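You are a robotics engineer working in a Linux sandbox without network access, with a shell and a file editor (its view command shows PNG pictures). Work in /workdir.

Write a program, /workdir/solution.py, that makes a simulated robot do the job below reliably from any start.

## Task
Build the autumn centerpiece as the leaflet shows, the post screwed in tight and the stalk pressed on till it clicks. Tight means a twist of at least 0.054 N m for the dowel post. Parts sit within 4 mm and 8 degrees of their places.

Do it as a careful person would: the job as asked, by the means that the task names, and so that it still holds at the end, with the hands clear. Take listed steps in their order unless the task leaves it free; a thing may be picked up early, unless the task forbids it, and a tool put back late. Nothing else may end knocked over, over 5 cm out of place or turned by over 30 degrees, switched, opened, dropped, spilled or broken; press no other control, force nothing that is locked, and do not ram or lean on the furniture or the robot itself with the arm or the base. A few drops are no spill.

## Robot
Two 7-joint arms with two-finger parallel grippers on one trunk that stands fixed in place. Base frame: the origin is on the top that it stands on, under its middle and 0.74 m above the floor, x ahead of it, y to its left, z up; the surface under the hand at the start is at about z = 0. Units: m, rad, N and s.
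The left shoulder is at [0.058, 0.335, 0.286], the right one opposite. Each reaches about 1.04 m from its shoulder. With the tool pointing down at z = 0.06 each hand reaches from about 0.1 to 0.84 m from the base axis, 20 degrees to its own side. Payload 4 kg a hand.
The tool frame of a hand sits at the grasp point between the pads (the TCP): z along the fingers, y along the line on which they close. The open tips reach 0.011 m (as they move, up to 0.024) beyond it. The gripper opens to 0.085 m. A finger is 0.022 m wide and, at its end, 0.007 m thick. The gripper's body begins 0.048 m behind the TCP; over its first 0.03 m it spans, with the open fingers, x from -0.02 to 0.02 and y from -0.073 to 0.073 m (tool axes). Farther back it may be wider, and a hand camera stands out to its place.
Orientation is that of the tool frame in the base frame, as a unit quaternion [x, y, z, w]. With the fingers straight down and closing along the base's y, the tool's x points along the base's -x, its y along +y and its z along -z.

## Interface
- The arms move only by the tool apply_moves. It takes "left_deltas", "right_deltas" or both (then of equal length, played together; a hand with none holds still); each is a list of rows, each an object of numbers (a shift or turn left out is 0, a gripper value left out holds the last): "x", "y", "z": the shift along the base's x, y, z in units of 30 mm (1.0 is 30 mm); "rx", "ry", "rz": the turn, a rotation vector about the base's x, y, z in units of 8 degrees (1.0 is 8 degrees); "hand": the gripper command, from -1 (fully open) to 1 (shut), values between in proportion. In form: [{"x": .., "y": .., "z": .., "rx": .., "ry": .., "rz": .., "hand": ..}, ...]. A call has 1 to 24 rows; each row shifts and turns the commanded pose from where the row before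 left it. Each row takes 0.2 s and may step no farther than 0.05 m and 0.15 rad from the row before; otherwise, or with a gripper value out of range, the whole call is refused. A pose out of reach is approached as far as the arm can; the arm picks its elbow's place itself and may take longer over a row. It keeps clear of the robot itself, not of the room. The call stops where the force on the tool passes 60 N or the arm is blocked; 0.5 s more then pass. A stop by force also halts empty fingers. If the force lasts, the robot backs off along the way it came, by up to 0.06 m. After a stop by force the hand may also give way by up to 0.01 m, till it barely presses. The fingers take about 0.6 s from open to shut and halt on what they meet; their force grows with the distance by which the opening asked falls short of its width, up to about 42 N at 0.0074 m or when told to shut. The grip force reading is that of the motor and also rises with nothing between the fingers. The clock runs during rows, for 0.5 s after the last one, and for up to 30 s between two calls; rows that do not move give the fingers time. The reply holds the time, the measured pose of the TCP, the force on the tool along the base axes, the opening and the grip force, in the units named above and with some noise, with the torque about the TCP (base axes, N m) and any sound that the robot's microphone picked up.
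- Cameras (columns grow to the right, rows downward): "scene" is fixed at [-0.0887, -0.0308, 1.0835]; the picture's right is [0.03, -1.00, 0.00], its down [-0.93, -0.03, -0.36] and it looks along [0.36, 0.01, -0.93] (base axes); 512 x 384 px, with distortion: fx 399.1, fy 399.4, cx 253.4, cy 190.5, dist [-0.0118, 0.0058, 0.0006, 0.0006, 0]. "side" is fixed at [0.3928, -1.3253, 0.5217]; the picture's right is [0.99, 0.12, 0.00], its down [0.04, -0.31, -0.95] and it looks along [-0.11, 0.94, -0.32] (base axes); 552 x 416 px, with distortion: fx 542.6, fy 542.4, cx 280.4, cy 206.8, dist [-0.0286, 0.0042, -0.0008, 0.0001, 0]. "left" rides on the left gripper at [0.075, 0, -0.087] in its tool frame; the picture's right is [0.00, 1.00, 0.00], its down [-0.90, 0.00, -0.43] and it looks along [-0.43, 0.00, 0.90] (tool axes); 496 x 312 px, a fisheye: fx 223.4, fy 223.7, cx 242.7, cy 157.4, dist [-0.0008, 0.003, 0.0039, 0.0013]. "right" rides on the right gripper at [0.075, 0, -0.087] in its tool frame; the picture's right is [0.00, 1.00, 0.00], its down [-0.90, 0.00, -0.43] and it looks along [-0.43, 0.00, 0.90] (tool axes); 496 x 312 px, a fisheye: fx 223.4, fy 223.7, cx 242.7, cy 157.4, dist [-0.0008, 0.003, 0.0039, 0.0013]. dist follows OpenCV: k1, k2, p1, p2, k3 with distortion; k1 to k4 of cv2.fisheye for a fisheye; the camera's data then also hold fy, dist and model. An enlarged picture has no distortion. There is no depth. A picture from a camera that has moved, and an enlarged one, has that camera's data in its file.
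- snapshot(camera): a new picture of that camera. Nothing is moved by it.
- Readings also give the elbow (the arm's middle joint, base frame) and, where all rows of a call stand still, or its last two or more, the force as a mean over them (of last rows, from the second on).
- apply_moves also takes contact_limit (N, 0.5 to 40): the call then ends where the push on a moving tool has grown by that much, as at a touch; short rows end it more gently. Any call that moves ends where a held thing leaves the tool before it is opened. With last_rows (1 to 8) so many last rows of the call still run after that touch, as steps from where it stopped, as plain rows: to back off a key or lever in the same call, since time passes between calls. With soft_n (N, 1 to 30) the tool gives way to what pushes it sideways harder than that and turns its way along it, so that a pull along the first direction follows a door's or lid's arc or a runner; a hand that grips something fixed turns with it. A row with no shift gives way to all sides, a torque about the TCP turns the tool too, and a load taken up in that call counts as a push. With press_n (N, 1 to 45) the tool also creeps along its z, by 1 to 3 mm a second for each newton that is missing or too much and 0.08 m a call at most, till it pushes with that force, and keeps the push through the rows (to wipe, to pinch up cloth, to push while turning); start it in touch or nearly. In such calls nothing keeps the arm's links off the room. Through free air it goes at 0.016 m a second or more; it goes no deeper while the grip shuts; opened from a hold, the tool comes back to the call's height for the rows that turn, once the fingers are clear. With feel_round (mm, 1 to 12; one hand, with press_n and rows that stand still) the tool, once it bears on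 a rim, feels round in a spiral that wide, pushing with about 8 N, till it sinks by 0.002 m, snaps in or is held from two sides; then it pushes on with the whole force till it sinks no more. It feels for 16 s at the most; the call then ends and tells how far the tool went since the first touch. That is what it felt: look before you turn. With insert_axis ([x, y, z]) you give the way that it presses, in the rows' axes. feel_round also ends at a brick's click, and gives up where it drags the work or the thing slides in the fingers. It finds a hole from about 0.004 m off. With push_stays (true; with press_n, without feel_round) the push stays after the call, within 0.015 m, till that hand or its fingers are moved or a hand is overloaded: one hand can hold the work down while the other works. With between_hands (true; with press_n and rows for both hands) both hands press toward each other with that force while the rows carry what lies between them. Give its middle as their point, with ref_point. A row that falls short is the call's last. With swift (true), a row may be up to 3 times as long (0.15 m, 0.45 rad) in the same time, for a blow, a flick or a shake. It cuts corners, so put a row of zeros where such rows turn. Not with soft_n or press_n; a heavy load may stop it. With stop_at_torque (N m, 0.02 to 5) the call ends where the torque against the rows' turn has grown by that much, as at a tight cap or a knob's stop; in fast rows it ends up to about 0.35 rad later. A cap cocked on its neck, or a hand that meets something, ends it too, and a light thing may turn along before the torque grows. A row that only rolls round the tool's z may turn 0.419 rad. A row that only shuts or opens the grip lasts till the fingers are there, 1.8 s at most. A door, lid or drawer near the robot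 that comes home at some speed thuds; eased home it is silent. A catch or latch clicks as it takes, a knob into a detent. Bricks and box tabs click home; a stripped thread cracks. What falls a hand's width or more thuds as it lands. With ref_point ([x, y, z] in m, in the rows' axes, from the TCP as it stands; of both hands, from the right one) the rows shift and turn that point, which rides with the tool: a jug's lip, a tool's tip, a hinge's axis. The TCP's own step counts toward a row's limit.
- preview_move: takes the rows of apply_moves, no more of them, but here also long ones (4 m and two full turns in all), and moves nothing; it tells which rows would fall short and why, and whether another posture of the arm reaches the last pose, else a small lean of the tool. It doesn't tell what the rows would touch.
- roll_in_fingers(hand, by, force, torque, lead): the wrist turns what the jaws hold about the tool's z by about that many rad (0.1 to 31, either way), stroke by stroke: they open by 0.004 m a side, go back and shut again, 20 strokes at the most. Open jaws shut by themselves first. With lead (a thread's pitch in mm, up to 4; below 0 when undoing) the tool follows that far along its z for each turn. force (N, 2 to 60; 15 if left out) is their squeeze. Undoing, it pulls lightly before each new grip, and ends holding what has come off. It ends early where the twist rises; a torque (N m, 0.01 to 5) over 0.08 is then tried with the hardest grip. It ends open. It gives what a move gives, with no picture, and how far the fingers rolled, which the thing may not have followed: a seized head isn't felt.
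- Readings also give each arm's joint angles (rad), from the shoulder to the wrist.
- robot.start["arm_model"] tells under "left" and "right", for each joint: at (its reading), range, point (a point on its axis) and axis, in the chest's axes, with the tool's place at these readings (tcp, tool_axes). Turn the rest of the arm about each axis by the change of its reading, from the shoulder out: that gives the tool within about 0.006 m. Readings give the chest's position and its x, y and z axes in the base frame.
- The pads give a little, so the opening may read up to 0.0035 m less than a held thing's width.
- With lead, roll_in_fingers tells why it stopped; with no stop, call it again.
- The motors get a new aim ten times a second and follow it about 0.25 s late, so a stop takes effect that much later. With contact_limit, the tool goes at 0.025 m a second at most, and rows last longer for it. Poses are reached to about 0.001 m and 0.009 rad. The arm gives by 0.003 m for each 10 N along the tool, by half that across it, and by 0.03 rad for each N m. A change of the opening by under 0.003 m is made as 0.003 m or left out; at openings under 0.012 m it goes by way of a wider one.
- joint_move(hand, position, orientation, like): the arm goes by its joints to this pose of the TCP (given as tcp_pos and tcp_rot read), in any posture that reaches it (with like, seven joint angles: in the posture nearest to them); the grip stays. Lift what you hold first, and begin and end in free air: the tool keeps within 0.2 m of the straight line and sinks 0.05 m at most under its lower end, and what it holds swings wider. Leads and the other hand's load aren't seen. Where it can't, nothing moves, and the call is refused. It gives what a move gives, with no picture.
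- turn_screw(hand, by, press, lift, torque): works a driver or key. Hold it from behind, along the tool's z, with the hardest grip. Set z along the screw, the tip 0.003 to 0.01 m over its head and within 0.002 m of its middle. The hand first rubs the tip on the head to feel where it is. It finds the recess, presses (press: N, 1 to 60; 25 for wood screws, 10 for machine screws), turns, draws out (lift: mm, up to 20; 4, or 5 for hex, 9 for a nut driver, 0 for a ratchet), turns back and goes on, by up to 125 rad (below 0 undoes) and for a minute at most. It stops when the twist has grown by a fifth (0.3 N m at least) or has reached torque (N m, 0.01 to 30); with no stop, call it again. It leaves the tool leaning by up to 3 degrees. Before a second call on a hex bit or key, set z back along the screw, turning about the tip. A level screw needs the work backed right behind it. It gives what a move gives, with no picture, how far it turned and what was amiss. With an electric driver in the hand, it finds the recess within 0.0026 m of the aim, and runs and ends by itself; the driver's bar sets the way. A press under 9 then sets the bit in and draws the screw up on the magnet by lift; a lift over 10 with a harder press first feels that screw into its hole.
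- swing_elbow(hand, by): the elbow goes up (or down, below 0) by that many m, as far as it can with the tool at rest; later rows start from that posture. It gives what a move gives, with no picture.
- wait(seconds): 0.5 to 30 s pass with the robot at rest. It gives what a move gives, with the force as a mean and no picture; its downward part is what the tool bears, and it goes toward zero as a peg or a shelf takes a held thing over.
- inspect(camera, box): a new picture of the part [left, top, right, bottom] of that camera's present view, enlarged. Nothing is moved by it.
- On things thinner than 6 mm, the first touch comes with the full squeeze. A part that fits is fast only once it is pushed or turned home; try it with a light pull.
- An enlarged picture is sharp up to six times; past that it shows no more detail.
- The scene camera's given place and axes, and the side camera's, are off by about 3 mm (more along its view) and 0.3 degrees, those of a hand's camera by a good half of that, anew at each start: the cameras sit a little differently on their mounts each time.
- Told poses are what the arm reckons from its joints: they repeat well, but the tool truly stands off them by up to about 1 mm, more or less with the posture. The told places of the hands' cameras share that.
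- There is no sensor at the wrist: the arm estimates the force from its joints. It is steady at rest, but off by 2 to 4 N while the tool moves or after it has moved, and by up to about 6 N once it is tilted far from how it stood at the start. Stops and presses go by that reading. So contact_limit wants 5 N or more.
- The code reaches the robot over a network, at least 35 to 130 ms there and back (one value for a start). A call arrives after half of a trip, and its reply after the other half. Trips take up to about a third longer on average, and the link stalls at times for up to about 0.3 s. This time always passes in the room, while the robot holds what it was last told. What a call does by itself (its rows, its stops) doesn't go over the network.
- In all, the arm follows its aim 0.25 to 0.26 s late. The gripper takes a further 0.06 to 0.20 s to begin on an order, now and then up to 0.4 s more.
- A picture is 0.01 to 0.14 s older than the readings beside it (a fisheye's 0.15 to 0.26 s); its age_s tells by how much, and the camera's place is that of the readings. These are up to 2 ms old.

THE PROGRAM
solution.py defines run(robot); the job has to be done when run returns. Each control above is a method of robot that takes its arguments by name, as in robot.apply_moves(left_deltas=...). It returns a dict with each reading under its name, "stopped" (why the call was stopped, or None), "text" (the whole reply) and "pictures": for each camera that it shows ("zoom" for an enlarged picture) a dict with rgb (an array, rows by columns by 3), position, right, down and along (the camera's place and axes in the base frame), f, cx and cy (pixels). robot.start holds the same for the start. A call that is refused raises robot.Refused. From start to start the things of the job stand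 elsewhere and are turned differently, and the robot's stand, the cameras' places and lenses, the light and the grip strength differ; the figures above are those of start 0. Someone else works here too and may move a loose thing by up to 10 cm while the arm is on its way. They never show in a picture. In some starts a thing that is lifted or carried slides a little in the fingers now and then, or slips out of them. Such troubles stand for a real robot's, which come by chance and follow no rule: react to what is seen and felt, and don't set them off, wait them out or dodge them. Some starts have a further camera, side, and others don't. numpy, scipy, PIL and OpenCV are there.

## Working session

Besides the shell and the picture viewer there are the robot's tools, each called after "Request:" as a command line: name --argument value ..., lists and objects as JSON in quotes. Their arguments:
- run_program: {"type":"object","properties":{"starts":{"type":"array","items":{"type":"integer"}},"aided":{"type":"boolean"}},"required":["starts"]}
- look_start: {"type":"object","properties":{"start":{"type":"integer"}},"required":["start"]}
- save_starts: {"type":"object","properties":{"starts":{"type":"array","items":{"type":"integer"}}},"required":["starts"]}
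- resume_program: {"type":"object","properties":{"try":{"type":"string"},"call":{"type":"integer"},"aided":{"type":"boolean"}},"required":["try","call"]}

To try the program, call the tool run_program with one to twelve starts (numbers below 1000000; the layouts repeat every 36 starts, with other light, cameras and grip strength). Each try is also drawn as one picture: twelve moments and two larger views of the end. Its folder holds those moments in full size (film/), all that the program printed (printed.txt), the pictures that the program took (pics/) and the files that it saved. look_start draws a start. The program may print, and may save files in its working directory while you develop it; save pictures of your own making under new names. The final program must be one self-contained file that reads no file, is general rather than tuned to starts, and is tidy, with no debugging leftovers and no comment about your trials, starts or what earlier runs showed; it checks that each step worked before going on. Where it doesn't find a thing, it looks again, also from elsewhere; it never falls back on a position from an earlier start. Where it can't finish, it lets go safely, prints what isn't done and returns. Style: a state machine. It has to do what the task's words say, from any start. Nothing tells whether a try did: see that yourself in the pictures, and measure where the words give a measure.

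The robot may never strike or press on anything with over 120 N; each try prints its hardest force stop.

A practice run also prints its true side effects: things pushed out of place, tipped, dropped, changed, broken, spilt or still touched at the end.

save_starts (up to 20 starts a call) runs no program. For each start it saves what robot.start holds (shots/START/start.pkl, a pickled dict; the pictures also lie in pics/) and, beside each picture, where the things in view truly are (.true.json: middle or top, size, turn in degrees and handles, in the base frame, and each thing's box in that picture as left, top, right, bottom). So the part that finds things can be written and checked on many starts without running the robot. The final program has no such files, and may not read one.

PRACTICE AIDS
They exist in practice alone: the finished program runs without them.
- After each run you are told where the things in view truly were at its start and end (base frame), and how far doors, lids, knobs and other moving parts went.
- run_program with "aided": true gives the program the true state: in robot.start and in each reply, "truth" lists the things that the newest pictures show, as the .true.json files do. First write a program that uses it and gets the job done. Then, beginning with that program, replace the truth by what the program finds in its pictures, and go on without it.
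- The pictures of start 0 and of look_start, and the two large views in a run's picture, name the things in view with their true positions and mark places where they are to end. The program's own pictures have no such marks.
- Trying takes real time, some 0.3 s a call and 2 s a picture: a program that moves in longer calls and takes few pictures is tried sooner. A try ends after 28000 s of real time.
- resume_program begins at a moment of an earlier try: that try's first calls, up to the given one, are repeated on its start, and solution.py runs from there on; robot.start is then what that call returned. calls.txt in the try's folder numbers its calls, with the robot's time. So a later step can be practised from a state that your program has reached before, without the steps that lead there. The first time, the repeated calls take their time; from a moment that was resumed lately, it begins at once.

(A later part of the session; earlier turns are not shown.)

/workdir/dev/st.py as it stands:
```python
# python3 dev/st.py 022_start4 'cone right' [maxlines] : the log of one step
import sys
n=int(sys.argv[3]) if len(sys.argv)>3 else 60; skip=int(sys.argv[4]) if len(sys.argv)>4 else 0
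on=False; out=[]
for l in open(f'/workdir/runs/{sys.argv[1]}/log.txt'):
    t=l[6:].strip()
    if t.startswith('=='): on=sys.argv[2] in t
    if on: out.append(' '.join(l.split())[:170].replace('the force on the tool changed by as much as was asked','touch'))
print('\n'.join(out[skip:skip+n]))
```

Request:
run_program --starts '[95,108,109,110,111,112,113,114,115,116,117,118]' --aided true

```text
start 95: the program ran to its end; ended at 1504 s after 885 calls; force stops 0; side effects: none; picture: runs/032_start95/film.png
truly, at the start (base frame, m): centerpiece plank middle [0.198, -0.086, 0.016], turned -86.0 degrees; large wooden leaf middle [0.295, 0.191, 0.021], turned -90.0 degrees; orange wooden pumpkin middle [0.184, 0.141, 0.03], turned 32.0 degrees; small wooden leaf middle [0.297, -0.321, 0.021], turned -90.0 degrees; lilac wooden pumpkin middle [0.2, -0.308, 0.027], turned -90.0 degrees; cream wooden pumpkin middle [0.409, 0.175, 0.023], turned 7.0 degrees; candle holder middle [0.202, 0.23, 0.025], turned -90.0 degrees; dinner candle middle [0.395, 0.302, 0.063], turned -90.0 degrees; pegged pine cone middle [0.333, 0.298, 0.044], turned 131.0 degrees; candle holder middle [0.413, -0.476, 0.025], turned -7.0 degrees; dinner candle middle [0.395, -0.43, 0.063], turned -90.0 degrees; pegged pine cone middle [0.448, -0.343, 0.035], turned -155.0 degrees; red silk dahlia middle [0.205, 0.302, 0.04], turned -90.0 degrees; yellow silk dahlia middle [0.162, -0.378, 0.04], turned 41.0 degrees; pink silk dahlia middle [0.15, -0.47, 0.031], turned 156.0 degrees; dowel post middle [0.395, 0.23, 0.078], turned -90.0 degrees
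truly, at the end (base frame, m): centerpiece plank middle [0.199, -0.087, 0.016], turned -87.0 degrees; large wooden leaf middle [0.213, -0.085, 0.033], turned -85.0 degrees; orange wooden pumpkin middle [0.214, -0.086, 0.057], turned 50.0 degrees; small wooden leaf middle [0.214, -0.085, 0.08], turned -85.0 degrees; lilac wooden pumpkin middle [0.214, -0.086, 0.1], turned -23.0 degrees; cream wooden pumpkin middle [0.213, -0.086, 0.132], turned 11.0 degrees; candle holder middle [0.206, -0.215, 0.037], turned 168.0 degrees; dinner candle middle [0.191, 0.041, 0.089], turned -139.0 degrees; pegged pine cone middle [0.235, -0.157, 0.048], turned -160.0 degrees; candle holder middle [0.191, 0.041, 0.037], turned 176.0 degrees; dinner candle middle [0.206, -0.215, 0.089], turned 11.0 degrees; pegged pine cone middle [0.226, -0.013, 0.048], turned -31.0 degrees; red silk dahlia middle [0.156, -0.028, 0.046], turned 2.0 degrees; yellow silk dahlia middle [0.152, -0.089, 0.046], turned -113.0 degrees; pink silk dahlia middle [0.162, -0.149, 0.046], turned -20.0 degrees; dowel post middle [0.214, -0.086, 0.09], turned -142.0 degrees

start 108: the program ran to its end; ended at 1349 s after 787 calls; force stops 0; side effects: none; picture: runs/032_start108/film.png
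truly, at the start (base frame, m): centerpiece plank middle [0.257, -0.006, 0.016], turned 28.0 degrees; large wooden leaf middle [0.345, 0.241, 0.021], turned -90.0 degrees; orange wooden pumpkin middle [0.107, 0.228, 0.021], turned 102.0 degrees; small wooden leaf middle [0.347, -0.271, 0.021], turned -90.0 degrees; lilac wooden pumpkin middle [0.107, -0.205, 0.018], turned -77.0 degrees; cream wooden pumpkin middle [0.505, 0.321, 0.017], turned -126.0 degrees; candle holder middle [0.252, 0.28, 0.025], turned -90.0 degrees; dinner candle middle [0.445, 0.352, 0.063], turned -90.0 degrees; pegged pine cone middle [0.39, 0.341, 0.044], turned 11.0 degrees; candle holder middle [0.33, -0.48, 0.017], turned -176.0 degrees; dinner candle middle [0.445, -0.38, 0.063], turned -90.0 degrees; pegged pine cone middle [0.472, -0.302, 0.044], turned 93.0 degrees; red silk dahlia middle [0.255, 0.352, 0.04], turned -90.0 degrees; yellow silk dahlia middle [0.237, -0.344, 0.04], turned 77.0 degrees; pink silk dahlia middle [0.098, -0.474, 0.031], turned 90.0 degrees; dowel post middle [0.445, 0.28, 0.078], turned -90.0 degrees
truly, at the end (base frame, m): centerpiece plank middle [0.257, -0.005, 0.016], turned 27.0 degrees; large wooden leaf middle [0.252, 0.008, 0.033], turned -154.0 degrees; orange wooden pumpkin middle [0.25, 0.007, 0.057], turned -30.0 degrees; small wooden leaf middle [0.249, 0.008, 0.08], turned 27.0 degrees; lilac wooden pumpkin middle [0.25, 0.008, 0.1], turned -117.0 degrees; cream wooden pumpkin middle [0.25, 0.009, 0.132], turned -139.0 degrees; candle holder middle [0.371, 0.053, 0.037], turned -56.0 degrees; dinner candle middle [0.371, 0.053, 0.089], turned -130.0 degrees; pegged pine cone middle [0.307, 0.056, 0.048], turned 54.0 degrees; candle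 holder middle [0.144, -0.064, 0.037], turned 137.0 degrees; dinner candle middle [0.144, -0.064, 0.089], turned -40.0 degrees; pegged pine cone middle [0.178, -0.01, 0.048], turned 173.0 degrees; red silk dahlia middle [0.222, -0.068, 0.046], turned 108.0 degrees; yellow silk dahlia middle [0.279, -0.047, 0.046], turned 29.0 degrees; pink silk dahlia middle [0.329, -0.013, 0.046], turned 178.0 degrees; dowel post middle [0.25, 0.008, 0.09], turned 66.0 degrees

start 109: the program ran to its end; ended at 1312 s after 770 calls; force stops 0; side effects: none; picture: runs/032_start109/film.png
truly, at the start (base frame, m): centerpiece plank middle [0.35, -0.132, 0.016], turned 67.0 degrees; large wooden leaf middle [0.345, 0.141, 0.021], turned -90.0 degrees; orange wooden pumpkin middle [0.079, 0.075, 0.021], turned 15.0 degrees; small wooden leaf middle [0.347, -0.371, 0.021], turned -90.0 degrees; lilac wooden pumpkin middle [0.249, -0.384, 0.027], turned -126.0 degrees; cream wooden pumpkin middle [0.421, 0.076, 0.023], turned 103.0 degrees; candle holder middle [0.165, 0.065, 0.016], turned -168.0 degrees; dinner candle middle [0.445, 0.252, 0.063], turned -90.0 degrees; pegged pine cone middle [0.347, 0.252, 0.044], turned -90.0 degrees; candle holder middle [0.362, -0.529, 0.025], turned 125.0 degrees; dinner candle middle [0.445, -0.48, 0.063], turned -90.0 degrees; pegged pine cone middle [0.425, -0.347, 0.044], turned 110.0 degrees; red silk dahlia middle [0.255, 0.252, 0.04], turned -90.0 degrees; yellow silk dahlia middle [0.106, -0.47, 0.031], turned 157.0 degrees; pink silk dahlia middle [0.249, -0.524, 0.04], turned -66.0 degrees; dowel post middle [0.445, 0.18, 0.078], turned -90.0 degrees
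truly, at the end (base frame, m): centerpiece plank middle [0.349, -0.131, 0.016], turned 67.0 degrees; large wooden leaf middle [0.336, -0.125, 0.033], turned -113.0 degrees; orange wooden pumpkin middle [0.335, -0.126, 0.057], turned 60.0 degrees; small wooden leaf middle [0.334, -0.126, 0.08], turned 61.0 degrees; lilac wooden pumpkin middle [0.335, -0.125, 0.1], turned -1.0 degrees; cream wooden pumpkin middle [0.335, -0.125, 0.132], turned 18.0 degrees; candle holder middle [0.4, -0.013, 0.037], turned -116.0 degrees; dinner candle middle [0.4, -0.014, 0.089], turned -120.0 degrees; pegged pine cone middle [0.348, -0.053, 0.048], turned 66.0 degrees; candle holder middle [0.299, -0.25, 0.037], turned 154.0 degrees; dinner candle middle [0.299, -0.25, 0.089], turned -45.0 degrees; pegged pine cone middle [0.292, -0.185, 0.048], turned -40.0 degrees; red silk dahlia middle [0.362, -0.202, 0.046], turned 179.0 degrees; yellow silk dahlia middle [0.393, -0.15, 0.046], turned -151.0 degrees; pink silk dahlia middle [0.41, -0.092, 0.046], turned 31.0 degrees; dowel post middle [0.335, -0.125, 0.09], turned -137.0 degrees

start 110: the program ran to its end; ended at 1597 s after 919 calls; force stops 0; side effects: none; picture: runs/032_start110/film.png
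truly, at the start (base frame, m): centerpiece plank middle [0.282, 0.016, 0.016], turned -98.0 degrees; large wooden leaf middle [0.345, 0.291, 0.021], turned -90.0 degrees; orange wooden pumpkin middle [0.243, 0.243, 0.03], turned 86.0 degrees; small wooden leaf middle [0.347, -0.221, 0.021], turned -90.0 degrees; lilac wooden pumpkin middle [0.093, -0.167, 0.018], turned -104.0 degrees; cream wooden pumpkin middle [0.392, 0.38, 0.023], turned -17.0 degrees; candle holder middle [0.252, 0.33, 0.025], turned -90.0 degrees; dinner candle middle [0.445, 0.402, 0.063], turned -90.0 degrees; pegged pine cone middle [0.318, 0.408, 0.044], turned -19.0 degrees; candle holder middle [0.518, -0.37, 0.017], turned 91.0 degrees; dinner candle middle [0.445, -0.33, 0.063], turned -90.0 degrees; pegged pine cone middle [0.412, -0.264, 0.044], turned -155.0 degrees; red silk dahlia middle [0.141, 0.207, 0.031], turned 148.0 degrees; yellow silk dahlia middle [0.146, -0.387, 0.031], turned 158.0 degrees; pink silk dahlia middle [0.178, -0.281, 0.031], turned -82.0 degrees; dowel post middle [0.445, 0.33, 0.078], turned -90.0 degrees
truly, at the end (base frame, m): centerpiece plank middle [0.283, 0.017, 0.016], turned -98.0 degrees; large wooden leaf middle [0.297, 0.014, 0.033], turned 83.0 degrees; orange wooden pumpkin middle [0.297, 0.014, 0.057], turned 47.0 degrees; small wooden leaf middle [0.297, 0.015, 0.08], turned -100.0 degrees; lilac wooden pumpkin middle [0.298, 0.015, 0.1], turned -82.0 degrees; cream wooden pumpkin middle [0.298, 0.015, 0.132], turned -49.0 degrees; candle holder middle [0.3, 0.143, 0.037], turned -135.0 degrees; dinner candle middle [0.3, 0.143, 0.089], turned -128.0 degrees; pegged pine cone middle [0.324, 0.084, 0.048], turned 71.0 degrees; candle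 holder middle [0.266, -0.11, 0.037], turned 12.0 degrees; dinner candle middle [0.266, -0.11, 0.089], turned -3.0 degrees; pegged pine cone middle [0.304, -0.059, 0.048], turned 69.0 degrees; red silk dahlia middle [0.251, 0.082, 0.046], turned -100.0 degrees; yellow silk dahlia middle [0.237, 0.023, 0.046], turned -8.0 degrees; pink silk dahlia middle [0.236, -0.038, 0.046], turned 136.0 degrees; dowel post middle [0.298, 0.015, 0.09], turned -136.0 degrees

start 111: the program ran to its end; ended at 1928 s after 1234 calls; force stops 0; side effects: none; picture: runs/032_start111/film.png
truly, at the start (base frame, m): centerpiece plank middle [0.305, -0.094, 0.016], turned 4.0 degrees; large wooden leaf middle [0.345, 0.191, 0.021], turned -90.0 degrees; orange wooden pumpkin middle [0.258, 0.16, 0.03], turned -90.0 degrees; small wooden leaf middle [0.347, -0.321, 0.021], turned -90.0 degrees; lilac wooden pumpkin middle [0.227, -0.298, 0.027], turned 27.0 degrees; cream wooden pumpkin middle [0.377, 0.076, 0.014], turned -75.0 degrees; candle holder middle [0.086, 0.132, 0.016], turned -153.0 degrees; dinner candle middle [0.445, 0.302, 0.063], turned -90.0 degrees; pegged pine cone middle [0.381, 0.305, 0.044], turned -27.0 degrees; candle holder middle [0.396, -0.465, 0.025], turned -16.0 degrees; dinner candle middle [0.445, -0.43, 0.063], turned -90.0 degrees; pegged pine cone middle [0.435, -0.299, 0.044], turned -12.0 degrees; red silk dahlia middle [0.255, 0.302, 0.04], turned -90.0 degrees; yellow silk dahlia middle [0.113, -0.424, 0.031], turned -71.0 degrees; pink silk dahlia middle [0.241, -0.486, 0.04], turned 100.0 degrees; dowel post middle [0.445, 0.23, 0.078], turned -90.0 degrees
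truly, at the end (base frame, m): centerpiece plank middle [0.305, -0.093, 0.016], turned 4.0 degrees; large wooden leaf middle [0.305, -0.078, 0.033], turned -176.0 degrees; orange wooden pumpkin middle [0.303, -0.078, 0.057], turned -70.0 degrees; small wooden leaf middle [0.305, -0.078, 0.08], turned -177.0 degrees; lilac wooden pumpkin middle [0.304, -0.078, 0.1], turned 3.0 degrees; cream wooden pumpkin middle [0.304, -0.078, 0.132], turned -105.0 degrees; candle holder middle [0.433, -0.085, 0.037], turned -161.0 degrees; dinner candle middle [0.177, -0.101, 0.089], turned -162.0 degrees; pegged pine cone middle [0.374, -0.056, 0.048], turned 5.0 degrees; candle holder middle [0.177, -0.101, 0.037], turned 152.0 degrees; dinner candle middle [0.263, 0.07, 0.011], turned 147.0 degrees; pegged pine cone middle [0.231, -0.065, 0.048], turned 47.0 degrees; red silk dahlia middle [0.246, -0.137, 0.046], turned 80.0 degrees; yellow silk dahlia middle [0.308, -0.14, 0.046], turned -88.0 degrees; pink silk dahlia middle [0.367, -0.129, 0.046], turned 156.0 degrees; dowel post middle [0.304, -0.078, 0.09], turned -132.0 degrees
SKIP candle at holder right

start 112: the program ran to its end; ended at 1126 s after 674 calls; force stops 0; side effects: none; picture: runs/032_start112/film.png
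truly, at the start (base frame, m): centerpiece plank middle [0.226, -0.03, 0.016], turned -94.0 degrees; large wooden leaf middle [0.295, 0.241, 0.021], turned -90.0 degrees; orange wooden pumpkin middle [0.126, 0.196, 0.021], turned -119.0 degrees; small wooden leaf middle [0.297, -0.271, 0.021], turned -90.0 degrees; lilac wooden pumpkin middle [0.053, -0.218, 0.018], turned -72.0 degrees; cream wooden pumpkin middle [0.434, 0.228, 0.023], turned 116.0 degrees; candle holder middle [0.031, 0.168, 0.016], turned -89.0 degrees; dinner candle middle [0.395, 0.352, 0.063], turned -90.0 degrees; pegged pine cone middle [0.282, 0.384, 0.044], turned -91.0 degrees; candle holder middle [0.241, -0.272, 0.025], turned 96.0 degrees; dinner candle middle [0.395, -0.38, 0.063], turned -90.0 degrees; pegged pine cone middle [0.404, -0.317, 0.044], turned 62.0 degrees; red silk dahlia middle [0.209, 0.329, 0.04], turned -42.0 degrees; yellow silk dahlia middle [0.062, -0.478, 0.031], turned -49.0 degrees; pink silk dahlia middle [0.199, -0.432, 0.04], turned 4.0 degrees; dowel post middle [0.395, 0.28, 0.078], turned -90.0 degrees
truly, at the end (base frame, m): centerpiece plank middle [0.226, -0.03, 0.016], turned -94.0 degrees; large wooden leaf middle [0.24, -0.03, 0.033], turned -98.0 degrees; orange wooden pumpkin middle [0.24, -0.031, 0.057], turned 157.0 degrees; small wooden leaf middle [0.241, -0.031, 0.08], turned -93.0 degrees; lilac wooden pumpkin middle [0.241, -0.031, 0.1], turned -76.0 degrees; cream wooden pumpkin middle [0.241, -0.032, 0.132], turned 80.0 degrees; candle holder middle [0.234, 0.097, 0.037], turned -2.0 degrees; dinner candle middle [0.234, 0.096, 0.089], turned -136.0 degrees; pegged pine cone middle [0.263, 0.039, 0.048], turned 25.0 degrees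; candle holder middle [0.217, -0.157, 0.037], turned 122.0 degrees; dinner candle middle [0.218, -0.157, 0.089], turned -26.0 degrees; pegged pine cone middle [0.253, -0.104, 0.048], turned -92.0 degrees; red silk dahlia middle [0.19, 0.032, 0.046], turned 14.0 degrees; yellow silk dahlia middle [0.179, -0.027, 0.046], turned -151.0 degrees; pink silk dahlia middle [0.183, -0.088, 0.046], turned -172.0 degrees; dowel post middle [0.241, -0.031, 0.09], turned -121.0 degrees

start 113: the program ran to its end; ended at 1228 s after 712 calls; force stops 0; side effects: none; picture: runs/032_start113/film.png
truly, at the start (base frame, m): centerpiece plank middle [0.275, -0.075, 0.016], turned -90.0 degrees; large wooden leaf middle [0.345, 0.191, 0.021], turned -90.0 degrees; orange wooden pumpkin middle [0.119, 0.135, 0.021], turned 85.0 degrees; small wooden leaf middle [0.347, -0.321, 0.021], turned -90.0 degrees; lilac wooden pumpkin middle [0.149, -0.262, 0.018], turned 141.0 degrees; cream wooden pumpkin middle [0.431, 0.183, 0.023], turned 85.0 degrees; candle holder middle [0.247, 0.108, 0.02], turned 174.0 degrees; dinner candle middle [0.445, 0.302, 0.063], turned -90.0 degrees; pegged pine cone middle [0.347, 0.302, 0.044], turned -90.0 degrees; candle holder middle [0.521, -0.401, 0.017], turned -88.0 degrees; dinner candle middle [0.445, -0.43, 0.063], turned -90.0 degrees; pegged pine cone middle [0.26, -0.279, 0.044], turned -19.0 degrees; red silk dahlia middle [0.255, 0.302, 0.04], turned -90.0 degrees; yellow silk dahlia middle [0.18, -0.37, 0.031], turned -112.0 degrees; pink silk dahlia middle [0.134, -0.465, 0.031], turned -16.0 degrees; dowel post middle [0.445, 0.23, 0.078], turned -90.0 degrees
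truly, at the end (base frame, m): centerpiece plank middle [0.275, -0.075, 0.016], turned -90.0 degrees; large wooden leaf middle [0.29, -0.074, 0.033], turned -90.0 degrees; orange wooden pumpkin middle [0.29, -0.076, 0.057], turned -125.0 degrees; small wooden leaf middle [0.29, -0.074, 0.08], turned -90.0 degrees; lilac wooden pumpkin middle [0.291, -0.075, 0.1], turned -166.0 degrees; cream wooden pumpkin middle [0.29, -0.075, 0.132], turned 52.0 degrees; candle holder middle [0.275, 0.053, 0.037], turned 149.0 degrees; dinner candle middle [0.276, 0.053, 0.089], turned -135.0 degrees; pegged pine cone middle [0.307, -0.003, 0.048], turned 52.0 degrees; candle holder middle [0.276, -0.203, 0.037], turned -37.0 degrees; dinner candle middle [0.276, -0.202, 0.089], turned -37.0 degrees; pegged pine cone middle [0.308, -0.147, 0.048], turned -145.0 degrees; red silk dahlia middle [0.235, -0.015, 0.046], turned -8.0 degrees; yellow silk dahlia middle [0.228, -0.075, 0.046], turned -177.0 degrees; pink silk dahlia middle [0.235, -0.135, 0.046], turned -16.0 degrees; dowel post middle [0.29, -0.075, 0.09], turned -95.0 degrees

start 114: the program ran to its end; ended at 1223 s after 752 calls; force stops 0; side effects: none; picture: runs/032_start114/film.png
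truly, at the start (base frame, m): centerpiece plank middle [0.309, -0.019, 0.016], turned 44.0 degrees; large wooden leaf middle [0.345, 0.241, 0.021], turned -90.0 degrees; orange wooden pumpkin middle [0.258, 0.21, 0.03], turned -90.0 degrees; small wooden leaf middle [0.347, -0.271, 0.021], turned -90.0 degrees; lilac wooden pumpkin middle [0.139, -0.261, 0.018], turned 161.0 degrees; cream wooden pumpkin middle [0.41, 0.22, 0.023], turned 15.0 degrees; candle holder middle [0.108, 0.172, 0.016], turned -8.0 degrees; dinner candle middle [0.445, 0.352, 0.063], turned -90.0 degrees; pegged pine cone middle [0.518, 0.376, 0.035], turned -1.0 degrees; candle holder middle [0.384, -0.371, 0.025], turned -100.0 degrees; dinner candle middle [0.445, -0.38, 0.063], turned -90.0 degrees; pegged pine cone middle [0.473, -0.287, 0.044], turned -130.0 degrees; red silk dahlia middle [0.255, 0.352, 0.04], turned -90.0 degrees; yellow silk dahlia middle [0.211, -0.351, 0.04], turned 18.0 degrees; pink silk dahlia middle [0.061, -0.459, 0.031], turned 136.0 degrees; dowel post middle [0.445, 0.28, 0.078], turned -90.0 degrees
truly, at the end (base frame, m): centerpiece plank middle [0.309, -0.019, 0.016], turned 44.0 degrees; large wooden leaf middle [0.299, -0.008, 0.033], turned -136.0 degrees; orange wooden pumpkin middle [0.298, -0.009, 0.057], turned 29.0 degrees; small wooden leaf middle [0.298, -0.009, 0.08], turned 44.0 degrees; lilac wooden pumpkin middle [0.299, -0.008, 0.1], turned 156.0 degrees; cream wooden pumpkin middle [0.299, -0.008, 0.132], turned -40.0 degrees; candle holder middle [0.402, 0.07, 0.037], turned 80.0 degrees; dinner candle middle [0.402, 0.07, 0.089], turned -107.0 degrees; pegged pine cone middle [0.339, 0.053, 0.048], turned 110.0 degrees;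 candle holder middle [0.216, -0.107, 0.037], turned -9.0 degrees; dinner candle middle [0.216, -0.107, 0.089], turned -24.0 degrees; pegged pine cone middle [0.235, -0.046, 0.048], turned 43.0 degrees; red silk dahlia middle [0.293, -0.09, 0.046], turned 171.0 degrees; yellow silk dahlia middle [0.342, -0.053, 0.046], turned -34.0 degrees; pink silk dahlia middle [0.38, -0.007, 0.046], turned -113.0 degrees; dowel post middle [0.299, -0.009, 0.09], turned -124.0 degrees

start 115: the program ran to its end; ended at 1174 s after 712 calls; force stops 0; side effects: none; picture: runs/032_start115/film.png
truly, at the start (base frame, m): centerpiece plank middle [0.295, 0.125, 0.016], turned -154.0 degrees; large wooden leaf middle [0.345, 0.391, 0.021], turned -90.0 degrees; orange wooden pumpkin middle [0.258, 0.36, 0.03], turned -90.0 degrees; small wooden leaf middle [0.347, -0.121, 0.021], turned -90.0 degrees; lilac wooden pumpkin middle [0.105, -0.093, 0.018], turned -44.0 degrees; cream wooden pumpkin middle [0.45, 0.306, 0.017], turned 27.0 degrees; candle holder middle [0.171, 0.371, 0.016], turned -170.0 degrees; dinner candle middle [0.445, 0.502, 0.063], turned -90.0 degrees; pegged pine cone middle [0.347, 0.502, 0.044], turned -90.0 degrees; candle holder middle [0.377, -0.28, 0.025], turned -17.0 degrees; dinner candle middle [0.445, -0.23, 0.063], turned -90.0 degrees; pegged pine cone middle [0.424, -0.101, 0.044], turned -25.0 degrees; red silk dahlia middle [0.26, 0.452, 0.04], turned -21.0 degrees; yellow silk dahlia middle [0.112, -0.239, 0.031], turned 16.0 degrees; pink silk dahlia middle [0.211, -0.322, 0.031], turned 100.0 degrees; dowel post middle [0.445, 0.43, 0.078], turned -90.0 degrees
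truly, at the end (base frame, m): centerpiece plank middle [0.296, 0.123, 0.016], turned -154.0 degrees; large wooden leaf middle [0.303, 0.11, 0.033], turned -153.0 degrees; orange wooden pumpkin middle [0.303, 0.111, 0.057], turned -48.0 degrees; small wooden leaf middle [0.303, 0.111, 0.08], turned -154.0 degrees; lilac wooden pumpkin middle [0.303, 0.111, 0.1], turned -43.0 degrees; cream wooden pumpkin middle [0.303, 0.11, 0.132], turned -39.0 degrees; candle holder middle [0.411, 0.18, 0.037], turned -129.0 degrees; dinner candle middle [0.411, 0.18, 0.089], turned -152.0 degrees; pegged pine cone middle [0.375, 0.126, 0.048], turned -41.0 degrees; candle holder middle [0.18, 0.067, 0.037], turned -146.0 degrees; dinner candle middle [0.181, 0.067, 0.089], turned -49.0 degrees; pegged pine cone middle [0.246, 0.063, 0.048], turned 61.0 degrees; red silk dahlia middle [0.332, 0.186, 0.046], turned -10.0 degrees; yellow silk dahlia middle [0.275, 0.165, 0.046], turned 64.0 degrees; pink silk dahlia middle [0.224, 0.133, 0.046], turned -65.0 degrees; dowel post middle [0.302, 0.11, 0.09], turned -122.0 degrees

start 116: the program ran to its end; ended at 1210 s after 723 calls; force stops 0; side effects: none; picture: runs/032_start116/film.png
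truly, at the start (base frame, m): centerpiece plank middle [0.3, -0.07, 0.016], turned -77.0 degrees; large wooden leaf middle [0.295, 0.191, 0.021], turned -90.0 degrees; orange wooden pumpkin middle [0.208, 0.16, 0.03], turned -90.0 degrees; small wooden leaf middle [0.297, -0.321, 0.021], turned -90.0 degrees; lilac wooden pumpkin middle [0.166, -0.304, 0.027], turned -94.0 degrees; cream wooden pumpkin middle [0.42, 0.174, 0.023], turned -156.0 degrees; candle holder middle [0.202, 0.23, 0.025], turned -90.0 degrees; dinner candle middle [0.395, 0.302, 0.063], turned -90.0 degrees; pegged pine cone middle [0.326, 0.285, 0.044], turned -10.0 degrees; candle holder middle [0.295, -0.458, 0.025], turned -90.0 degrees; dinner candle middle [0.395, -0.43, 0.063], turned -90.0 degrees; pegged pine cone middle [0.443, -0.495, 0.035], turned 124.0 degrees; red silk dahlia middle [0.042, 0.132, 0.031], turned -113.0 degrees; yellow silk dahlia middle [0.137, -0.44, 0.031], turned 124.0 degrees; pink silk dahlia middle [0.202, -0.455, 0.04], turned -90.0 degrees; dowel post middle [0.395, 0.23, 0.078], turned -90.0 degrees
truly, at the end (base frame, m): centerpiece plank middle [0.3, -0.07, 0.016], turned -77.0 degrees; large wooden leaf middle [0.315, -0.065, 0.033], turned -78.0 degrees; orange wooden pumpkin middle [0.315, -0.067, 0.057], turned -8.0 degrees; small wooden leaf middle [0.315, -0.066, 0.08], turned -76.0 degrees; lilac wooden pumpkin middle [0.316, -0.066, 0.1], turned -4.0 degrees; cream wooden pumpkin middle [0.315, -0.066, 0.132], turned -171.0 degrees; candle holder middle [0.271, 0.054, 0.037], turned -85.0 degrees; dinner candle middle [0.271, 0.054, 0.089], turned -129.0 degrees; pegged pine cone middle [0.314, 0.008, 0.048], turned 48.0 degrees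; candle holder middle [0.33, -0.195, 0.037], turned 40.0 degrees; dinner candle middle [0.331, -0.194, 0.089], turned -54.0 degrees; pegged pine cone middle [0.348, -0.132, 0.048], turned 100.0 degrees; red silk dahlia middle [0.247, -0.02, 0.046], turned 117.0 degrees; yellow silk dahlia middle [0.255, -0.08, 0.046], turned -43.0 degrees; pink silk dahlia middle [0.275, -0.137, 0.046], turned -99.0 degrees; dowel post middle [0.315, -0.066, 0.09], turned -120.0 degrees

start 117: the program ran to its end; ended at 1498 s after 876 calls; force stops 0; side effects: none; picture: runs/032_start117/film.png
truly, at the start (base frame, m): centerpiece plank middle [0.319, -0.185, 0.016], turned 95.0 degrees; large wooden leaf middle [0.345, 0.091, 0.021], turned -90.0 degrees; orange wooden pumpkin middle [0.2, 0.025, 0.026], turned -106.0 degrees; small wooden leaf middle [0.347, -0.421, 0.021], turned -90.0 degrees; lilac wooden pumpkin middle [0.136, -0.417, 0.018], turned 138.0 degrees; cream wooden pumpkin middle [0.415, 0.06, 0.023], turned -91.0 degrees; candle holder middle [0.252, 0.13, 0.025], turned -90.0 degrees; dinner candle middle [0.445, 0.202, 0.063], turned -90.0 degrees; pegged pine cone middle [0.342, 0.231, 0.044], turned -64.0 degrees; candle holder middle [0.36, -0.533, 0.025], turned 100.0 degrees; dinner candle middle [0.445, -0.53, 0.063], turned -90.0 degrees; pegged pine cone middle [0.461, -0.469, 0.044], turned -22.0 degrees; red silk dahlia middle [0.255, 0.202, 0.04], turned -90.0 degrees; yellow silk dahlia middle [0.063, -0.541, 0.031], turned 156.0 degrees; pink silk dahlia middle [0.158, -0.544, 0.031], turned -116.0 degrees; dowel post middle [0.445, 0.13, 0.078], turned -90.0 degrees
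truly, at the end (base frame, m): centerpiece plank middle [0.319, -0.185, 0.016], turned 95.0 degrees; large wooden leaf middle [0.304, -0.185, 0.033], turned -85.0 degrees; orange wooden pumpkin middle [0.304, -0.186, 0.057], turned -76.0 degrees; small wooden leaf middle [0.304, -0.187, 0.08], turned 95.0 degrees; lilac wooden pumpkin middle [0.304, -0.186, 0.1], turned -86.0 degrees; cream wooden pumpkin middle [0.304, -0.186, 0.132], turned -137.0 degrees; candle holder middle [0.33, -0.312, 0.037], turned 125.0 degrees; dinner candle middle [0.309, -0.056, 0.089], turned -123.0 degrees; pegged pine cone middle [0.293, -0.259, 0.048], turned -127.0 degrees; candle holder middle [0.309, -0.057, 0.037], turned -119.0 degrees; dinner candle middle [0.33, -0.313, 0.089], turned -70.0 degrees; pegged pine cone middle [0.281, -0.116, 0.048], turned 37.0 degrees; red silk dahlia middle [0.362, -0.241, 0.046], turned -10.0 degrees; yellow silk dahlia middle [0.366, -0.181, 0.046], turned -124.0 degrees; pink silk dahlia middle [0.354, -0.121, 0.046], turned 24.0 degrees; dowel post middle [0.304, -0.186, 0.09], turned -106.0 degrees

start 118: the program ran to its end; ended at 1335 s after 785 calls; force stops 0; side effects: none; picture: runs/032_start118/film.png
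truly, at the start (base frame, m): centerpiece plank middle [0.243, -0.075, 0.016], turned 128.0 degrees; large wooden leaf middle [0.345, 0.191, 0.021], turned -90.0 degrees; orange wooden pumpkin middle [0.226, 0.148, 0.03], turned -145.0 degrees; small wooden leaf middle [0.347, -0.321, 0.021], turned -90.0 degrees; lilac wooden pumpkin middle [0.214, -0.296, 0.027], turned 112.0 degrees; cream wooden pumpkin middle [0.466, 0.169, 0.023], turned -171.0 degrees; candle holder middle [0.115, 0.2, 0.016], turned 133.0 degrees; dinner candle middle [0.445, 0.302, 0.063], turned -90.0 degrees; pegged pine cone middle [0.347, 0.302, 0.044], turned -90.0 degrees; candle holder middle [0.287, -0.334, 0.025], turned -140.0 degrees; dinner candle middle [0.445, -0.43, 0.063], turned -90.0 degrees; pegged pine cone middle [0.479, -0.498, 0.035], turned 42.0 degrees; red silk dahlia middle [0.255, 0.302, 0.04], turned -90.0 degrees; yellow silk dahlia middle [0.153, -0.528, 0.031], turned 91.0 degrees; pink silk dahlia middle [0.125, -0.4, 0.031], turned 172.0 degrees; dowel post middle [0.445, 0.23, 0.078], turned -90.0 degrees
truly, at the end (base frame, m): centerpiece plank middle [0.243, -0.075, 0.016], turned 128.0 degrees; large wooden leaf middle [0.23, -0.084, 0.033], turned -53.0 degrees; orange wooden pumpkin middle [0.23, -0.084, 0.057], turned -143.0 degrees; small wooden leaf middle [0.23, -0.084, 0.08], turned -52.0 degrees; lilac wooden pumpkin middle [0.231, -0.084, 0.1], turned -115.0 degrees; cream wooden pumpkin middle [0.231, -0.085, 0.132], turned 177.0 degrees; candle holder middle [0.163, 0.024, 0.037], turned 143.0 degrees; dinner candle middle [0.163, 0.024, 0.089], turned -172.0 degrees; pegged pine cone middle [0.173, -0.039, 0.048], turned 114.0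 degrees; candle holder middle [0.322, -0.176, 0.037], turned -174.0 degrees; dinner candle middle [0.322, -0.177, 0.089], turned -36.0 degrees; pegged pine cone middle [0.262, -0.152, 0.048], turned 65.0 degrees; red silk dahlia middle [0.311, -0.098, 0.046], turned 23.0 degrees; yellow silk dahlia middle [0.279, -0.045, 0.046], turned -163.0 degrees; pink silk dahlia middle [0.237, -0.003, 0.046], turned -44.0 degrees; dowel post middle [0.231, -0.085, 0.09], turned -132.0 degrees
```

```bash
cd /workdir; python3 dev/sum.py 032 | cut -c1-260 | head -70
```

```text
# 95 1504 END 0 real 1713
    cone left | carry: dropped on purpose; ~cone
    cone right | ~cone x12
    holder left | carry: STOP: the held thing left the tool; ~holder
    holder right | ~holder x33; locate: is not where it was x5
# 108 1349 END 0 real 1581
    post | carry: STOP: the held thing left the tool; ~post x2
    orange | carry: dropped on purpose; ~pumpkin
    cream | carry: dropped on purpose; ~pumpkin
# 109 1312 END 0 real 1550
    post | carry: dropped on purpose; ~post x2
    cream | ~pumpkin; grasp: has moved; locate: is not where it was
# 110 1597 END 0 real 1847
    large leaf | carry: cannot be brought to its place in thi; ~leaf
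    cream | carry: dropped on purpose; ~pumpkin; grasp: STOP: touch
    holder right | carry: cannot be brought to its place in thi; ~holder
    dahlia right | carry: dropped on purpose; ~dahlia x2
    candle right | carry: dropped on purpose; ~candle
# 111 1928 END 0 real 2277
    dahlia left | carry: dropped on purpose; ~dahlia x2
    candle left | carry: dropped on purpose; ~candle
    candle right | ~candle x9; insert: does not go in x6; carry: cannot be brought to its place in thi x2; SKIP candle at holder right
# 112 1126 END 0 real 1342
# 113 1228 END 0 real 1415
    dahlia middle | carry: dropped on purpose; ~dahlia
# 114 1223 END 0 real 1453
    large leaf | ~pumpkin
    orange | locate: is not where it was
    small leaf | carry: dropped on purpose; ~leaf
    stalk | grasp: STOP: touch; carry: STOP: the held thing left the tool
# 115 1174 END 0 real 1447
    dahlia right | insert: has turned in the fingers
# 116 1210 END 0 real 1438
    stalk | ~holder
    holder right | locate: is not where it was; carry: dropped on purpose; ~holder
# 117 1498 END 0 real 1676
    stalk | carry: dropped on purpose
    cone left | carry: dropped on purpose; ~cone
    cone right | ~cone x7
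    holder left | carry: dropped on purpose; ~holder
    holder right | ~holder x13; carry: dropped on purpose
# 118 1335 END 0 real 1571
    stalk | carry: dropped on purpose
    holder right | carry: dropped on purpose; ~holder
    dahlia left | carry: dropped on purpose; ~dahlia x2
```

```bash
cd /workdir && python3 dev/st.py 032_start111 'candle' 300 | grep -v "preview\|stops so far" | cut -c1-200 | head -120
```

```text
1185 == candle at holder left #696 real 1460
1193 locate candle pics [172, 173] 1.18(1.03)+0.95 err [-0.1 0.2 0.2] tilt 0/0
1193 plan right tilt 20 price 0.0 w 21 cost 0.0+0.0 open 37 drop 0 #705
1205 load d[ 0.5 -0.2 0.1] 0.9deg candle pics [176] 0.86(0.86)+0.83 err [-0.3 0.7 0.0] tilt 0/0
1214 DROPPED at [ 259.6 -137.4 195.0]
1214 !!! carry: dropped on purpose
1214 recover #717
1216 == candle at holder left #719 real 1490
1229 ~~ moved dinner candle [ 445.0 -430.0 98.0] -> [ 257.0 -226.0 15.0] tilt 0 85 yaw -90.0 -4.0
1232 locate candle pics [177, 178] 1.19(1.01)+0.96 err [-0.3 1.0 0.6] tilt 1/0
1232 plan left tilt 20 price 0.0 w 21 cost 0.0+0.0 open 37 drop 0 #730
1256 load d[-0.3 0.4 0.3] 0.3deg candle pics [181] 0.86(0.86)+0.71 err [-0.4 0.9 0.0] tilt 1/1
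1269 guide holder pics [182, 183] 0.96(0.90)+0.72 err [ 0.7 1.8 -1.1] tilt 0/0
1269 load d[-0.0 -0.2 -0.3] 0.3deg candle pics [184] 0.79(0.79)+0.82 err [ 0.0 1.5 -0.5] tilt 0/1
1273 load d[ 0.4 0.1 -0.1] 0.6deg candle pics [185] 0.83(0.83)+0.88 err [ 0.3 1.3 -0.4] tilt 0/1
1273 guide holder pics [182, 183, 185] 0.92(0.75)+0.63 err [ 0.8 1.8 -1.0] tilt 0/0
1278 insert foot z 44.1 F [-1.2 -2.1 0.5] w 20.8 #758
1281 lower foot z 35.2 F [-2.1 -2.0 7.7] w 20.8 #760
1284 check candle pics [186] 0.95(0.95)+0.91 err [ 1.1 1.4 -0.2] tilt 1/0
1284 == candle at holder right #763 real 1551
1284 search #763
1300 ~~ moved dinner candle [ 176.0 -101.0 89.0] -> [ 257.0 -226.0 15.0] tilt 0 85 yaw -162.0 -4.0
1300 == candle at holder right #770 real 1560
1308 ~~ moved dinner candle [ 176.0 -101.0 89.0] -> [ 257.0 -226.0 15.0] tilt 0 85 yaw -162.0 -4.0
1311 ~~ moved dinner candle [ 176.0 -101.0 89.0] -> [ 257.0 -226.0 15.0] tilt 0 85 yaw -162.0 -4.0
1311 ~~ moved dinner candle [ 176.0 -101.0 89.0] -> [ 257.0 -226.0 15.0] tilt 0 85 yaw -162.0 -4.0
1311 locate candle pics [188, 189] 0.96(0.93)+0.84 err [-0.5 0.3 -0.9] tilt 85/85
1311 plan right tilt -90 price 4.5 w 21 cost 8.4+1.1 open 37 drop 0 #780
1323 ~~ moved dinner candle [ 176.0 -101.0 89.0] -> [ 257.0 -226.0 15.0] tilt 0 85 yaw -162.0 -4.0
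1330 load d[-0.1 0.6 1.5] 0.9deg candle pics [192] 0.72(0.72)+0.60 err [ 0.4 0.0 -1.9] tilt 84/84
1346 guide holder pics [193, 194] 0.00(0.00)+0.00 err [ 0.3 3.6 -0.0] tilt 0/0
1346 load d[-0.1 -1.3 0.6] 0.8deg candle pics [195] 0.64(0.64)+0.25 err [ 2.0 -2.3 -0.1] tilt 1/0
1350 load d[-0.1 0.6 1.4] 0.9deg candle pics [196] 0.67(0.67)+0.29 err [ 2.3 -2.1 -0.1] tilt 1/1
1350 guide holder pics [193, 194, 196] 0.00(0.00)+0.00 err [ 0.3 3.6 -0.0] tilt 0/0
1354 apply_moves #808 stopped in row 14 (right hand): touch F [-0.7 3.8 1.6] z 130.5
1354 load d[0.4 0.1 2.1] 1.4deg candle pics [197] 0.59(0.59)+0.26 err [ 2.6 -3.5 -0.0] tilt 2/1
1354 guide holder pics [193, 194, 197] 0.00(0.00)+0.00 err [ 0.3 3.6 -0.0] tilt 0/0
1359 apply_moves #812 stopped in row 11 (right hand): touch F [-1.0 4.0 1.0] z 130.9
1359 load d[0.1 0.1 1.1] 0.5deg candle pics [198] 0.60(0.60)+0.26 err [ 2.2 -3.6 0.0] tilt 1/3
1359 guide holder pics [193, 194, 198] 0.00(0.00)+0.00 err [ 0.3 3.6 -0.0] tilt 0/0
1364 apply_moves #816 stopped in row 13 (right hand): touch F [-1.2 3.0 0.9] z 131.4
1364 load d[-0.2 -0.1 0.5] 0.1deg candle pics [199] 0.61(0.61)+0.35 err [ 3.0 -3.7 0.1] tilt 0/4
1364 guide holder pics [193, 194, 199] 0.00(0.00)+0.00 err [ 0.3 3.6 -0.0] tilt 0/0
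1369 apply_moves #820 stopped in row 12 (right hand): touch F [-1.0 2.9 0.5] z 130.9
1369 load d[0.5 0.1 2.0] 1.3deg candle pics [200] 0.66(0.66)+0.34 err [ 3.5 -4.3 0.0] tilt 1/4
1369 guide holder pics [193, 194, 200] 0.00(0.00)+0.00 err [ 0.3 3.6 -0.0] tilt 0/0
1374 apply_moves #824 stopped in row 11 (right hand): touch F [-0.7 1.7 2.1] z 131.1
1374 load d[ 0.1 -0.0 0.8] 0.5deg candle pics [201] 0.64(0.64)+0.34 err [ 3.6 -4.8 0.0] tilt 1/5
1374 guide holder pics [193, 194, 201] 0.00(0.00)+0.00 err [ 0.3 3.6 -0.0] tilt 0/0
1380 apply_moves #828 stopped in row 13 (right hand): touch F [-1.0 1.9 0.3] z 131.5
1380 load d[-0.3 -0.1 -0.1] 0.3deg candle pics [202] 0.67(0.67)+0.39 err [ 3.3 -5.3 0.0] tilt 0/5
1380 guide holder pics [193, 194, 202] 0.00(0.00)+0.00 err [-0.7 3.6 -0.0] tilt 0/0
1385 apply_moves #832 stopped in row 12 (right hand): touch F [-0.2 5.4 1.2] z 131.3
1385 load d[ 0.3 -0.0 0.9] 0.7deg candle pics [203] 0.64(0.64)+0.25 err [ 3.8 -5.1 -0.0] tilt 0/6
1385 guide holder pics [193, 194, 203] 0.00(0.00)+0.00 err [-0.7 3.6 -0.0] tilt 0/0
1389 apply_moves #836 stopped in row 11 (right hand): touch F [-1.5 3.9 1.7] z 131.6
1389 load d[-0.3 -0.1 -0.3] 0.4deg candle pics [204] 0.64(0.64)+0.30 err [ 3.8 -5.0 0.0] tilt 0/6
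1389 guide holder pics [193, 194, 204] 0.00(0.00)+0.00 err [-0.7 3.6 -0.0] tilt 0/0
1395 apply_moves #840 stopped in row 12 (right hand): touch F [0.9 4.0 1.2] z 131.5
1395 load d[0.1 0.0 0.4] 0.3deg candle pics [205] 0.65(0.65)+0.32 err [ 4.3 -5.3 -0.0] tilt 0/6
1395 guide holder pics [193, 194, 205] 0.00(0.00)+0.00 err [-0.7 3.6 -0.0] tilt 0/0
1400 apply_moves #844 stopped in row 13 (right hand): touch F [-0.4 3.2 0.3] z 131.6
1400 load d[-0.2 -0.0 0.0] 0.1deg candle pics [206] 0.67(0.67)+0.40 err [ 3.5 -5.9 0.0] tilt 0/5
1400 guide holder pics [193, 194, 206] 0.00(0.00)+0.00 err [-0.7 3.6 -0.0] tilt 0/0
1405 apply_moves #848 stopped in row 14 (right hand): touch F [0.2 2.6 1.4] z 131.5
1405 load d[0.2 0.0 0.0] 0.0deg candle pics [207] 0.65(0.65)+0.32 err [ 4.2 -5.6 -0.0] tilt 0/6
1405 guide holder pics [193, 194, 207] 0.00(0.00)+0.00 err [-0.7 3.6 -0.0] tilt 0/0
1410 apply_moves #852 stopped in row 12 (right hand): touch F [-2.2 3.7 1.6] z 131.8
1410 load d[-0.3 0.0 -0.0] 0.2deg candle pics [208] 0.66(0.66)+0.37 err [ 4.4 -5.5 -1.0] tilt 0/6
1410 guide holder pics [193, 194, 208] 0.00(0.00)+0.00 err [-0.7 3.6 -0.0] tilt 0/0
1412 !!! insert: the candle does not go in
1412 recover #854
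1421 guide holder pics [209, 210] 0.00(0.00)+0.00 err [-0.7 3.6 -0.0] tilt 0/0
1421 load d[-0.2 0.1 -0.1] 0.1deg candle pics [211] 0.63(0.63)+0.33 err [ 3.8 -5.5 -0.7] tilt 0/6
1426 load d[ 0.1 -0.0 -0.2] 0.2deg candle pics [212] 0.64(0.64)+0.37 err [ 4.4 -5.8 -0.5] tilt 0/6
1426 guide holder pics [209, 210, 212] 0.00(0.00)+0.00 err [-0.7 3.6 -0.0] tilt 0/0
1430 apply_moves #871 stopped in row 13 (right hand): touch F [-1.0 3.4 1.5] z 131.6
1430 load d[0.2 0.0 0.4] 0.2deg candle pics [213] 0.65(0.65)+0.25 err [ 4.2 -5.7 -0.0] tilt 0/5
1430 guide holder pics [209, 210, 213] 0.00(0.00)+0.00 err [-0.7 3.6 -0.0] tilt 0/0
1435 apply_moves #875 stopped in row 12 (right hand): touch F [-1.4 3.0 1.6] z 131.5
1435 load d[0.2 0.0 0.4] 0.3deg candle pics [214] 0.65(0.65)+0.35 err [ 4.1 -6.6 -0.0] tilt 0/5
1435 guide holder pics [209, 210, 214] 0.00(0.00)+0.00 err [-0.7 3.6 -0.0] tilt 0/0
1441 apply_moves #879 stopped in row 13 (right hand): touch F [-2.8 3.7 2.2] z 131.5
1441 load d[ 0.2 -0.0 0.5] 0.4deg candle pics [215] 0.67(0.67)+0.41 err [ 3.9 -6.2 -0.0] tilt 0/6
1441 guide holder pics [209, 210, 215] 0.00(0.00)+0.00 err [-0.7 3.6 -0.0] tilt 0/0
1446 apply_moves #883 stopped in row 12 (right hand): touch F [-1.2 5.5 0.1] z 131.8
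1446 load d[-0.2 -0.0 -0.9] 0.6deg candle pics [216] 0.65(0.65)+0.33 err [ 4.4 -6.0 -1.0] tilt 1/7
1446 guide holder pics [209, 210, 216] 0.00(0.00)+0.00 err [-0.7 2.6 0.0] tilt 0/0
1451 apply_moves #887 stopped in row 13 (right hand): touch F [-0.9 3.7 1.8] z 131.4
1451 load d[0.1 0.0 0.5] 0.4deg candle pics [217] 0.65(0.65)+0.28 err [ 3.7 -6.5 -0.0] tilt 1/5
1451 guide holder pics [209, 210, 217] 0.00(0.00)+0.00 err [-0.7 2.6 0.0] tilt 0/0
1456 apply_moves #891 stopped in row 13 (right hand): touch F [-1.8 2.5 1.6] z 131.8
1456 load d[-0.4 -0.1 -0.7] 0.6deg candle pics [218] 0.66(0.66)+0.33 err [ 3.6 -6.4 0.0] tilt 0/6
1456 guide holder pics [209, 210, 218] 0.00(0.00)+0.00 err [-0.7 2.6 0.0] tilt 0/1
1461 apply_moves #895 stopped in row 13 (right hand): touch F [-1.0 3.3 1.6] z 131.5
1461 load d[0.2 0.0 0.5] 0.4deg candle pics [219] 0.64(0.64)+0.30 err [ 4.4 -5.7 -0.0] tilt 1/5
1461 guide holder pics [209, 210, 219] 0.00(0.00)+0.00 err [-0.7 2.6 0.0] tilt 0/0
1466 apply_moves #899 stopped in row 13 (right hand): touch F [-2.6 2.7 0.7] z 131.5
1466 load d[ 0.3 -0.0 0.5] 0.5deg candle pics [220] 0.65(0.65)+0.26 err [ 3.5 -6.2 -0.0] tilt 0/6
1466 guide holder pics [209, 210, 220] 0.00(0.00)+0.00 err [-0.7 2.6 0.0] tilt 0/0
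1472 apply_moves #903 stopped in row 13 (right hand): touch F [-1.2 3.8 0.9] z 131.4
1472 load d[ 0.1 -0.0 -0.0] 0.0deg candle pics [221] 0.67(0.67)+0.37 err [ 4.3 -6.3 -0.0] tilt 0/6
1472 guide holder pics [209, 210, 221] 0.00(0.00)+0.00 err [-0.7 2.6 0.0] tilt 0/0
1477 apply_moves #907 stopped in row 12 (right hand): touch F [-1.9 3.1 3.5] z 131.7
1477 load d[-0.4 0.0 -0.8] 0.7deg candle pics [222] 0.66(0.66)+0.33 err [ 4.4 -5.9 -1.0] tilt 1/6
1477 guide holder pics [209, 210, 222] 0.00(0.00)+0.00 err [-0.7 2.6 0.0] tilt 0/0
1482 apply_moves #911 stopped in row 12 (right hand): touch F [-1.2 3.4 0.1] z 131.6
1482 load d[ 0.0 -0.0 0.1] 0.1deg candle pics [223] 0.66(0.66)+0.38 err [ 4.5 -5.5 -0.0] tilt 0/6
1482 guide holder pics [209, 210, 223] 0.00(0.00)+0.00 err [-0.7 2.6 0.0] tilt 0/0
1487 apply_moves #915 stopped in row 12 (right hand): touch F [-0.4 4.0 1.9] z 131.3
1487 load d[0.2 0.0 0.7] 0.5deg candle pics [224] 0.65(0.65)+0.29 err [ 4.3 -6.2 -0.0] tilt 1/5
1487 guide holder pics [209, 210, 224] 0.00(0.00)+0.00 err [-0.7 2.6 0.0] tilt 0/1
1488 !!! insert: the candle does not go in
1488 recover #917
1497 guide holder pics [225, 226] 0.53(0.53)+0.00 err [1.0 1.0 0.1] tilt 0/0
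1497 load d[-1.0 0.1 0.2] 0.6deg candle pics [227] 0.62(0.62)+0.38 err [ 3.5 -6.0 -0.2] tilt 1/6
1501 load d[ 0.0 -0.0 -0.2] 0.1deg candle pics [228] 0.63(0.63)+0.36 err [ 3.5 -5.5 -0.2] tilt 0/6
1501 guide holder pics [225, 226, 228] 0.53(0.53)+0.00 err [1.1 1.0 0.0] tilt 0/0
1505 apply_moves #934 stopped in row 13 (right hand): touch F [-0.7 3.2 1.5] z 132.8
1505 load d[-0.2 -0.1 -0.8] 0.8deg candle pics [229] 0.65(0.65)+0.29 err [ 3.7 -5.3 0.0] tilt 1/6
```

```bash
cd /workdir && python3 dev/st.py 032_start111 'candle' 600 | grep -v "preview\|stops so far" | awk '$1>1490' | grep -v "guide holder.*0.00(0.00)\|stopped in row\|load d" | cut -c1-200 | head -70; python3 dev/rv.py 032_start111 191-198 4
```

```text
1497 guide holder pics [225, 226] 0.53(0.53)+0.00 err [1.0 1.0 0.1] tilt 0/0
1501 guide holder pics [225, 226, 228] 0.53(0.53)+0.00 err [1.1 1.0 0.0] tilt 0/0
1505 guide holder pics [225, 226, 229] 0.54(0.54)+0.00 err [1.1 1.0 0.0] tilt 0/0
1510 guide holder pics [225, 226, 230] 0.55(0.55)+0.00 err [1.2 1.0 0.0] tilt 0/0
1515 guide holder pics [225, 226, 231] 0.58(0.58)+0.00 err [1.3 1.0 0.0] tilt 0/0
1521 guide holder pics [225, 226, 232] 0.57(0.57)+0.00 err [1.3 0.9 0.0] tilt 0/0
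1526 guide holder pics [225, 226, 233] 0.56(0.56)+0.00 err [1.4 0.9 0.0] tilt 0/0
1531 guide holder pics [225, 226, 234] 0.56(0.56)+0.00 err [1.4 0.9 0.0] tilt 0/0
1536 guide holder pics [225, 226, 235] 0.56(0.56)+0.00 err [1.5 0.9 0.0] tilt 0/0
1542 guide holder pics [225, 226, 236] 0.56(0.56)+0.00 err [1.5 0.9 0.0] tilt 0/0
1546 guide holder pics [225, 226, 237] 0.56(0.56)+0.00 err [1.6 0.9 0.0] tilt 0/0
1552 guide holder pics [225, 226, 238] 0.55(0.55)+0.00 err [1.6 0.8 0.0] tilt 0/0
1557 guide holder pics [225, 226, 239] 0.54(0.54)+0.00 err [1.6 0.8 0.0] tilt 0/0
1562 guide holder pics [225, 226, 240] 0.53(0.53)+0.00 err [1.7 0.8 0.0] tilt 0/0
1563 !!! insert: the candle does not go in
1563 recover #980
1566 !!! carry: the candle cannot be brought to its place in this grip
1566 recover #982
1591 set_down #992
1594 leave #994
1597 == candle at holder right #996 real 1911
1617 ~~ moved dinner candle [ 177.0 -101.0 89.0] -> [177.0 63.0 11.0] tilt 0 90 yaw -162.0 -79.0
1620 ~~ moved dinner candle [ 177.0 -101.0 89.0] -> [177.0 63.0 11.0] tilt 0 90 yaw -162.0 -79.0
1620 ~~ moved dinner candle [ 177.0 -101.0 89.0] -> [177.0 63.0 11.0] tilt 0 90 yaw -162.0 -79.0
1620 locate candle pics [242, 243] 0.98(0.96)+0.93 err [ 0.6 1.4 -1.3] tilt 90/90
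1634 plan right tilt -90 price 6.3 w 21 cost 8.6+1.1 open 37 drop 0 #1015
1644 ~~ moved dinner candle [ 177.0 -101.0 89.0] -> [177.0 63.0 11.0] tilt 0 90 yaw -162.0 -79.0
1738 !!! insert: the candle does not go in
1738 recover #1091
1812 !!! insert: the candle does not go in
1812 recover #1153
1888 !!! insert: the candle does not go in
1888 recover #1216
1891 !!! carry: the candle cannot be brought to its place in this grip
1891 recover #1218
1907 set_down #1225
1910 leave #1227
1913 !!! SKIP candle at holder right
1928 END 0 real 2277
```

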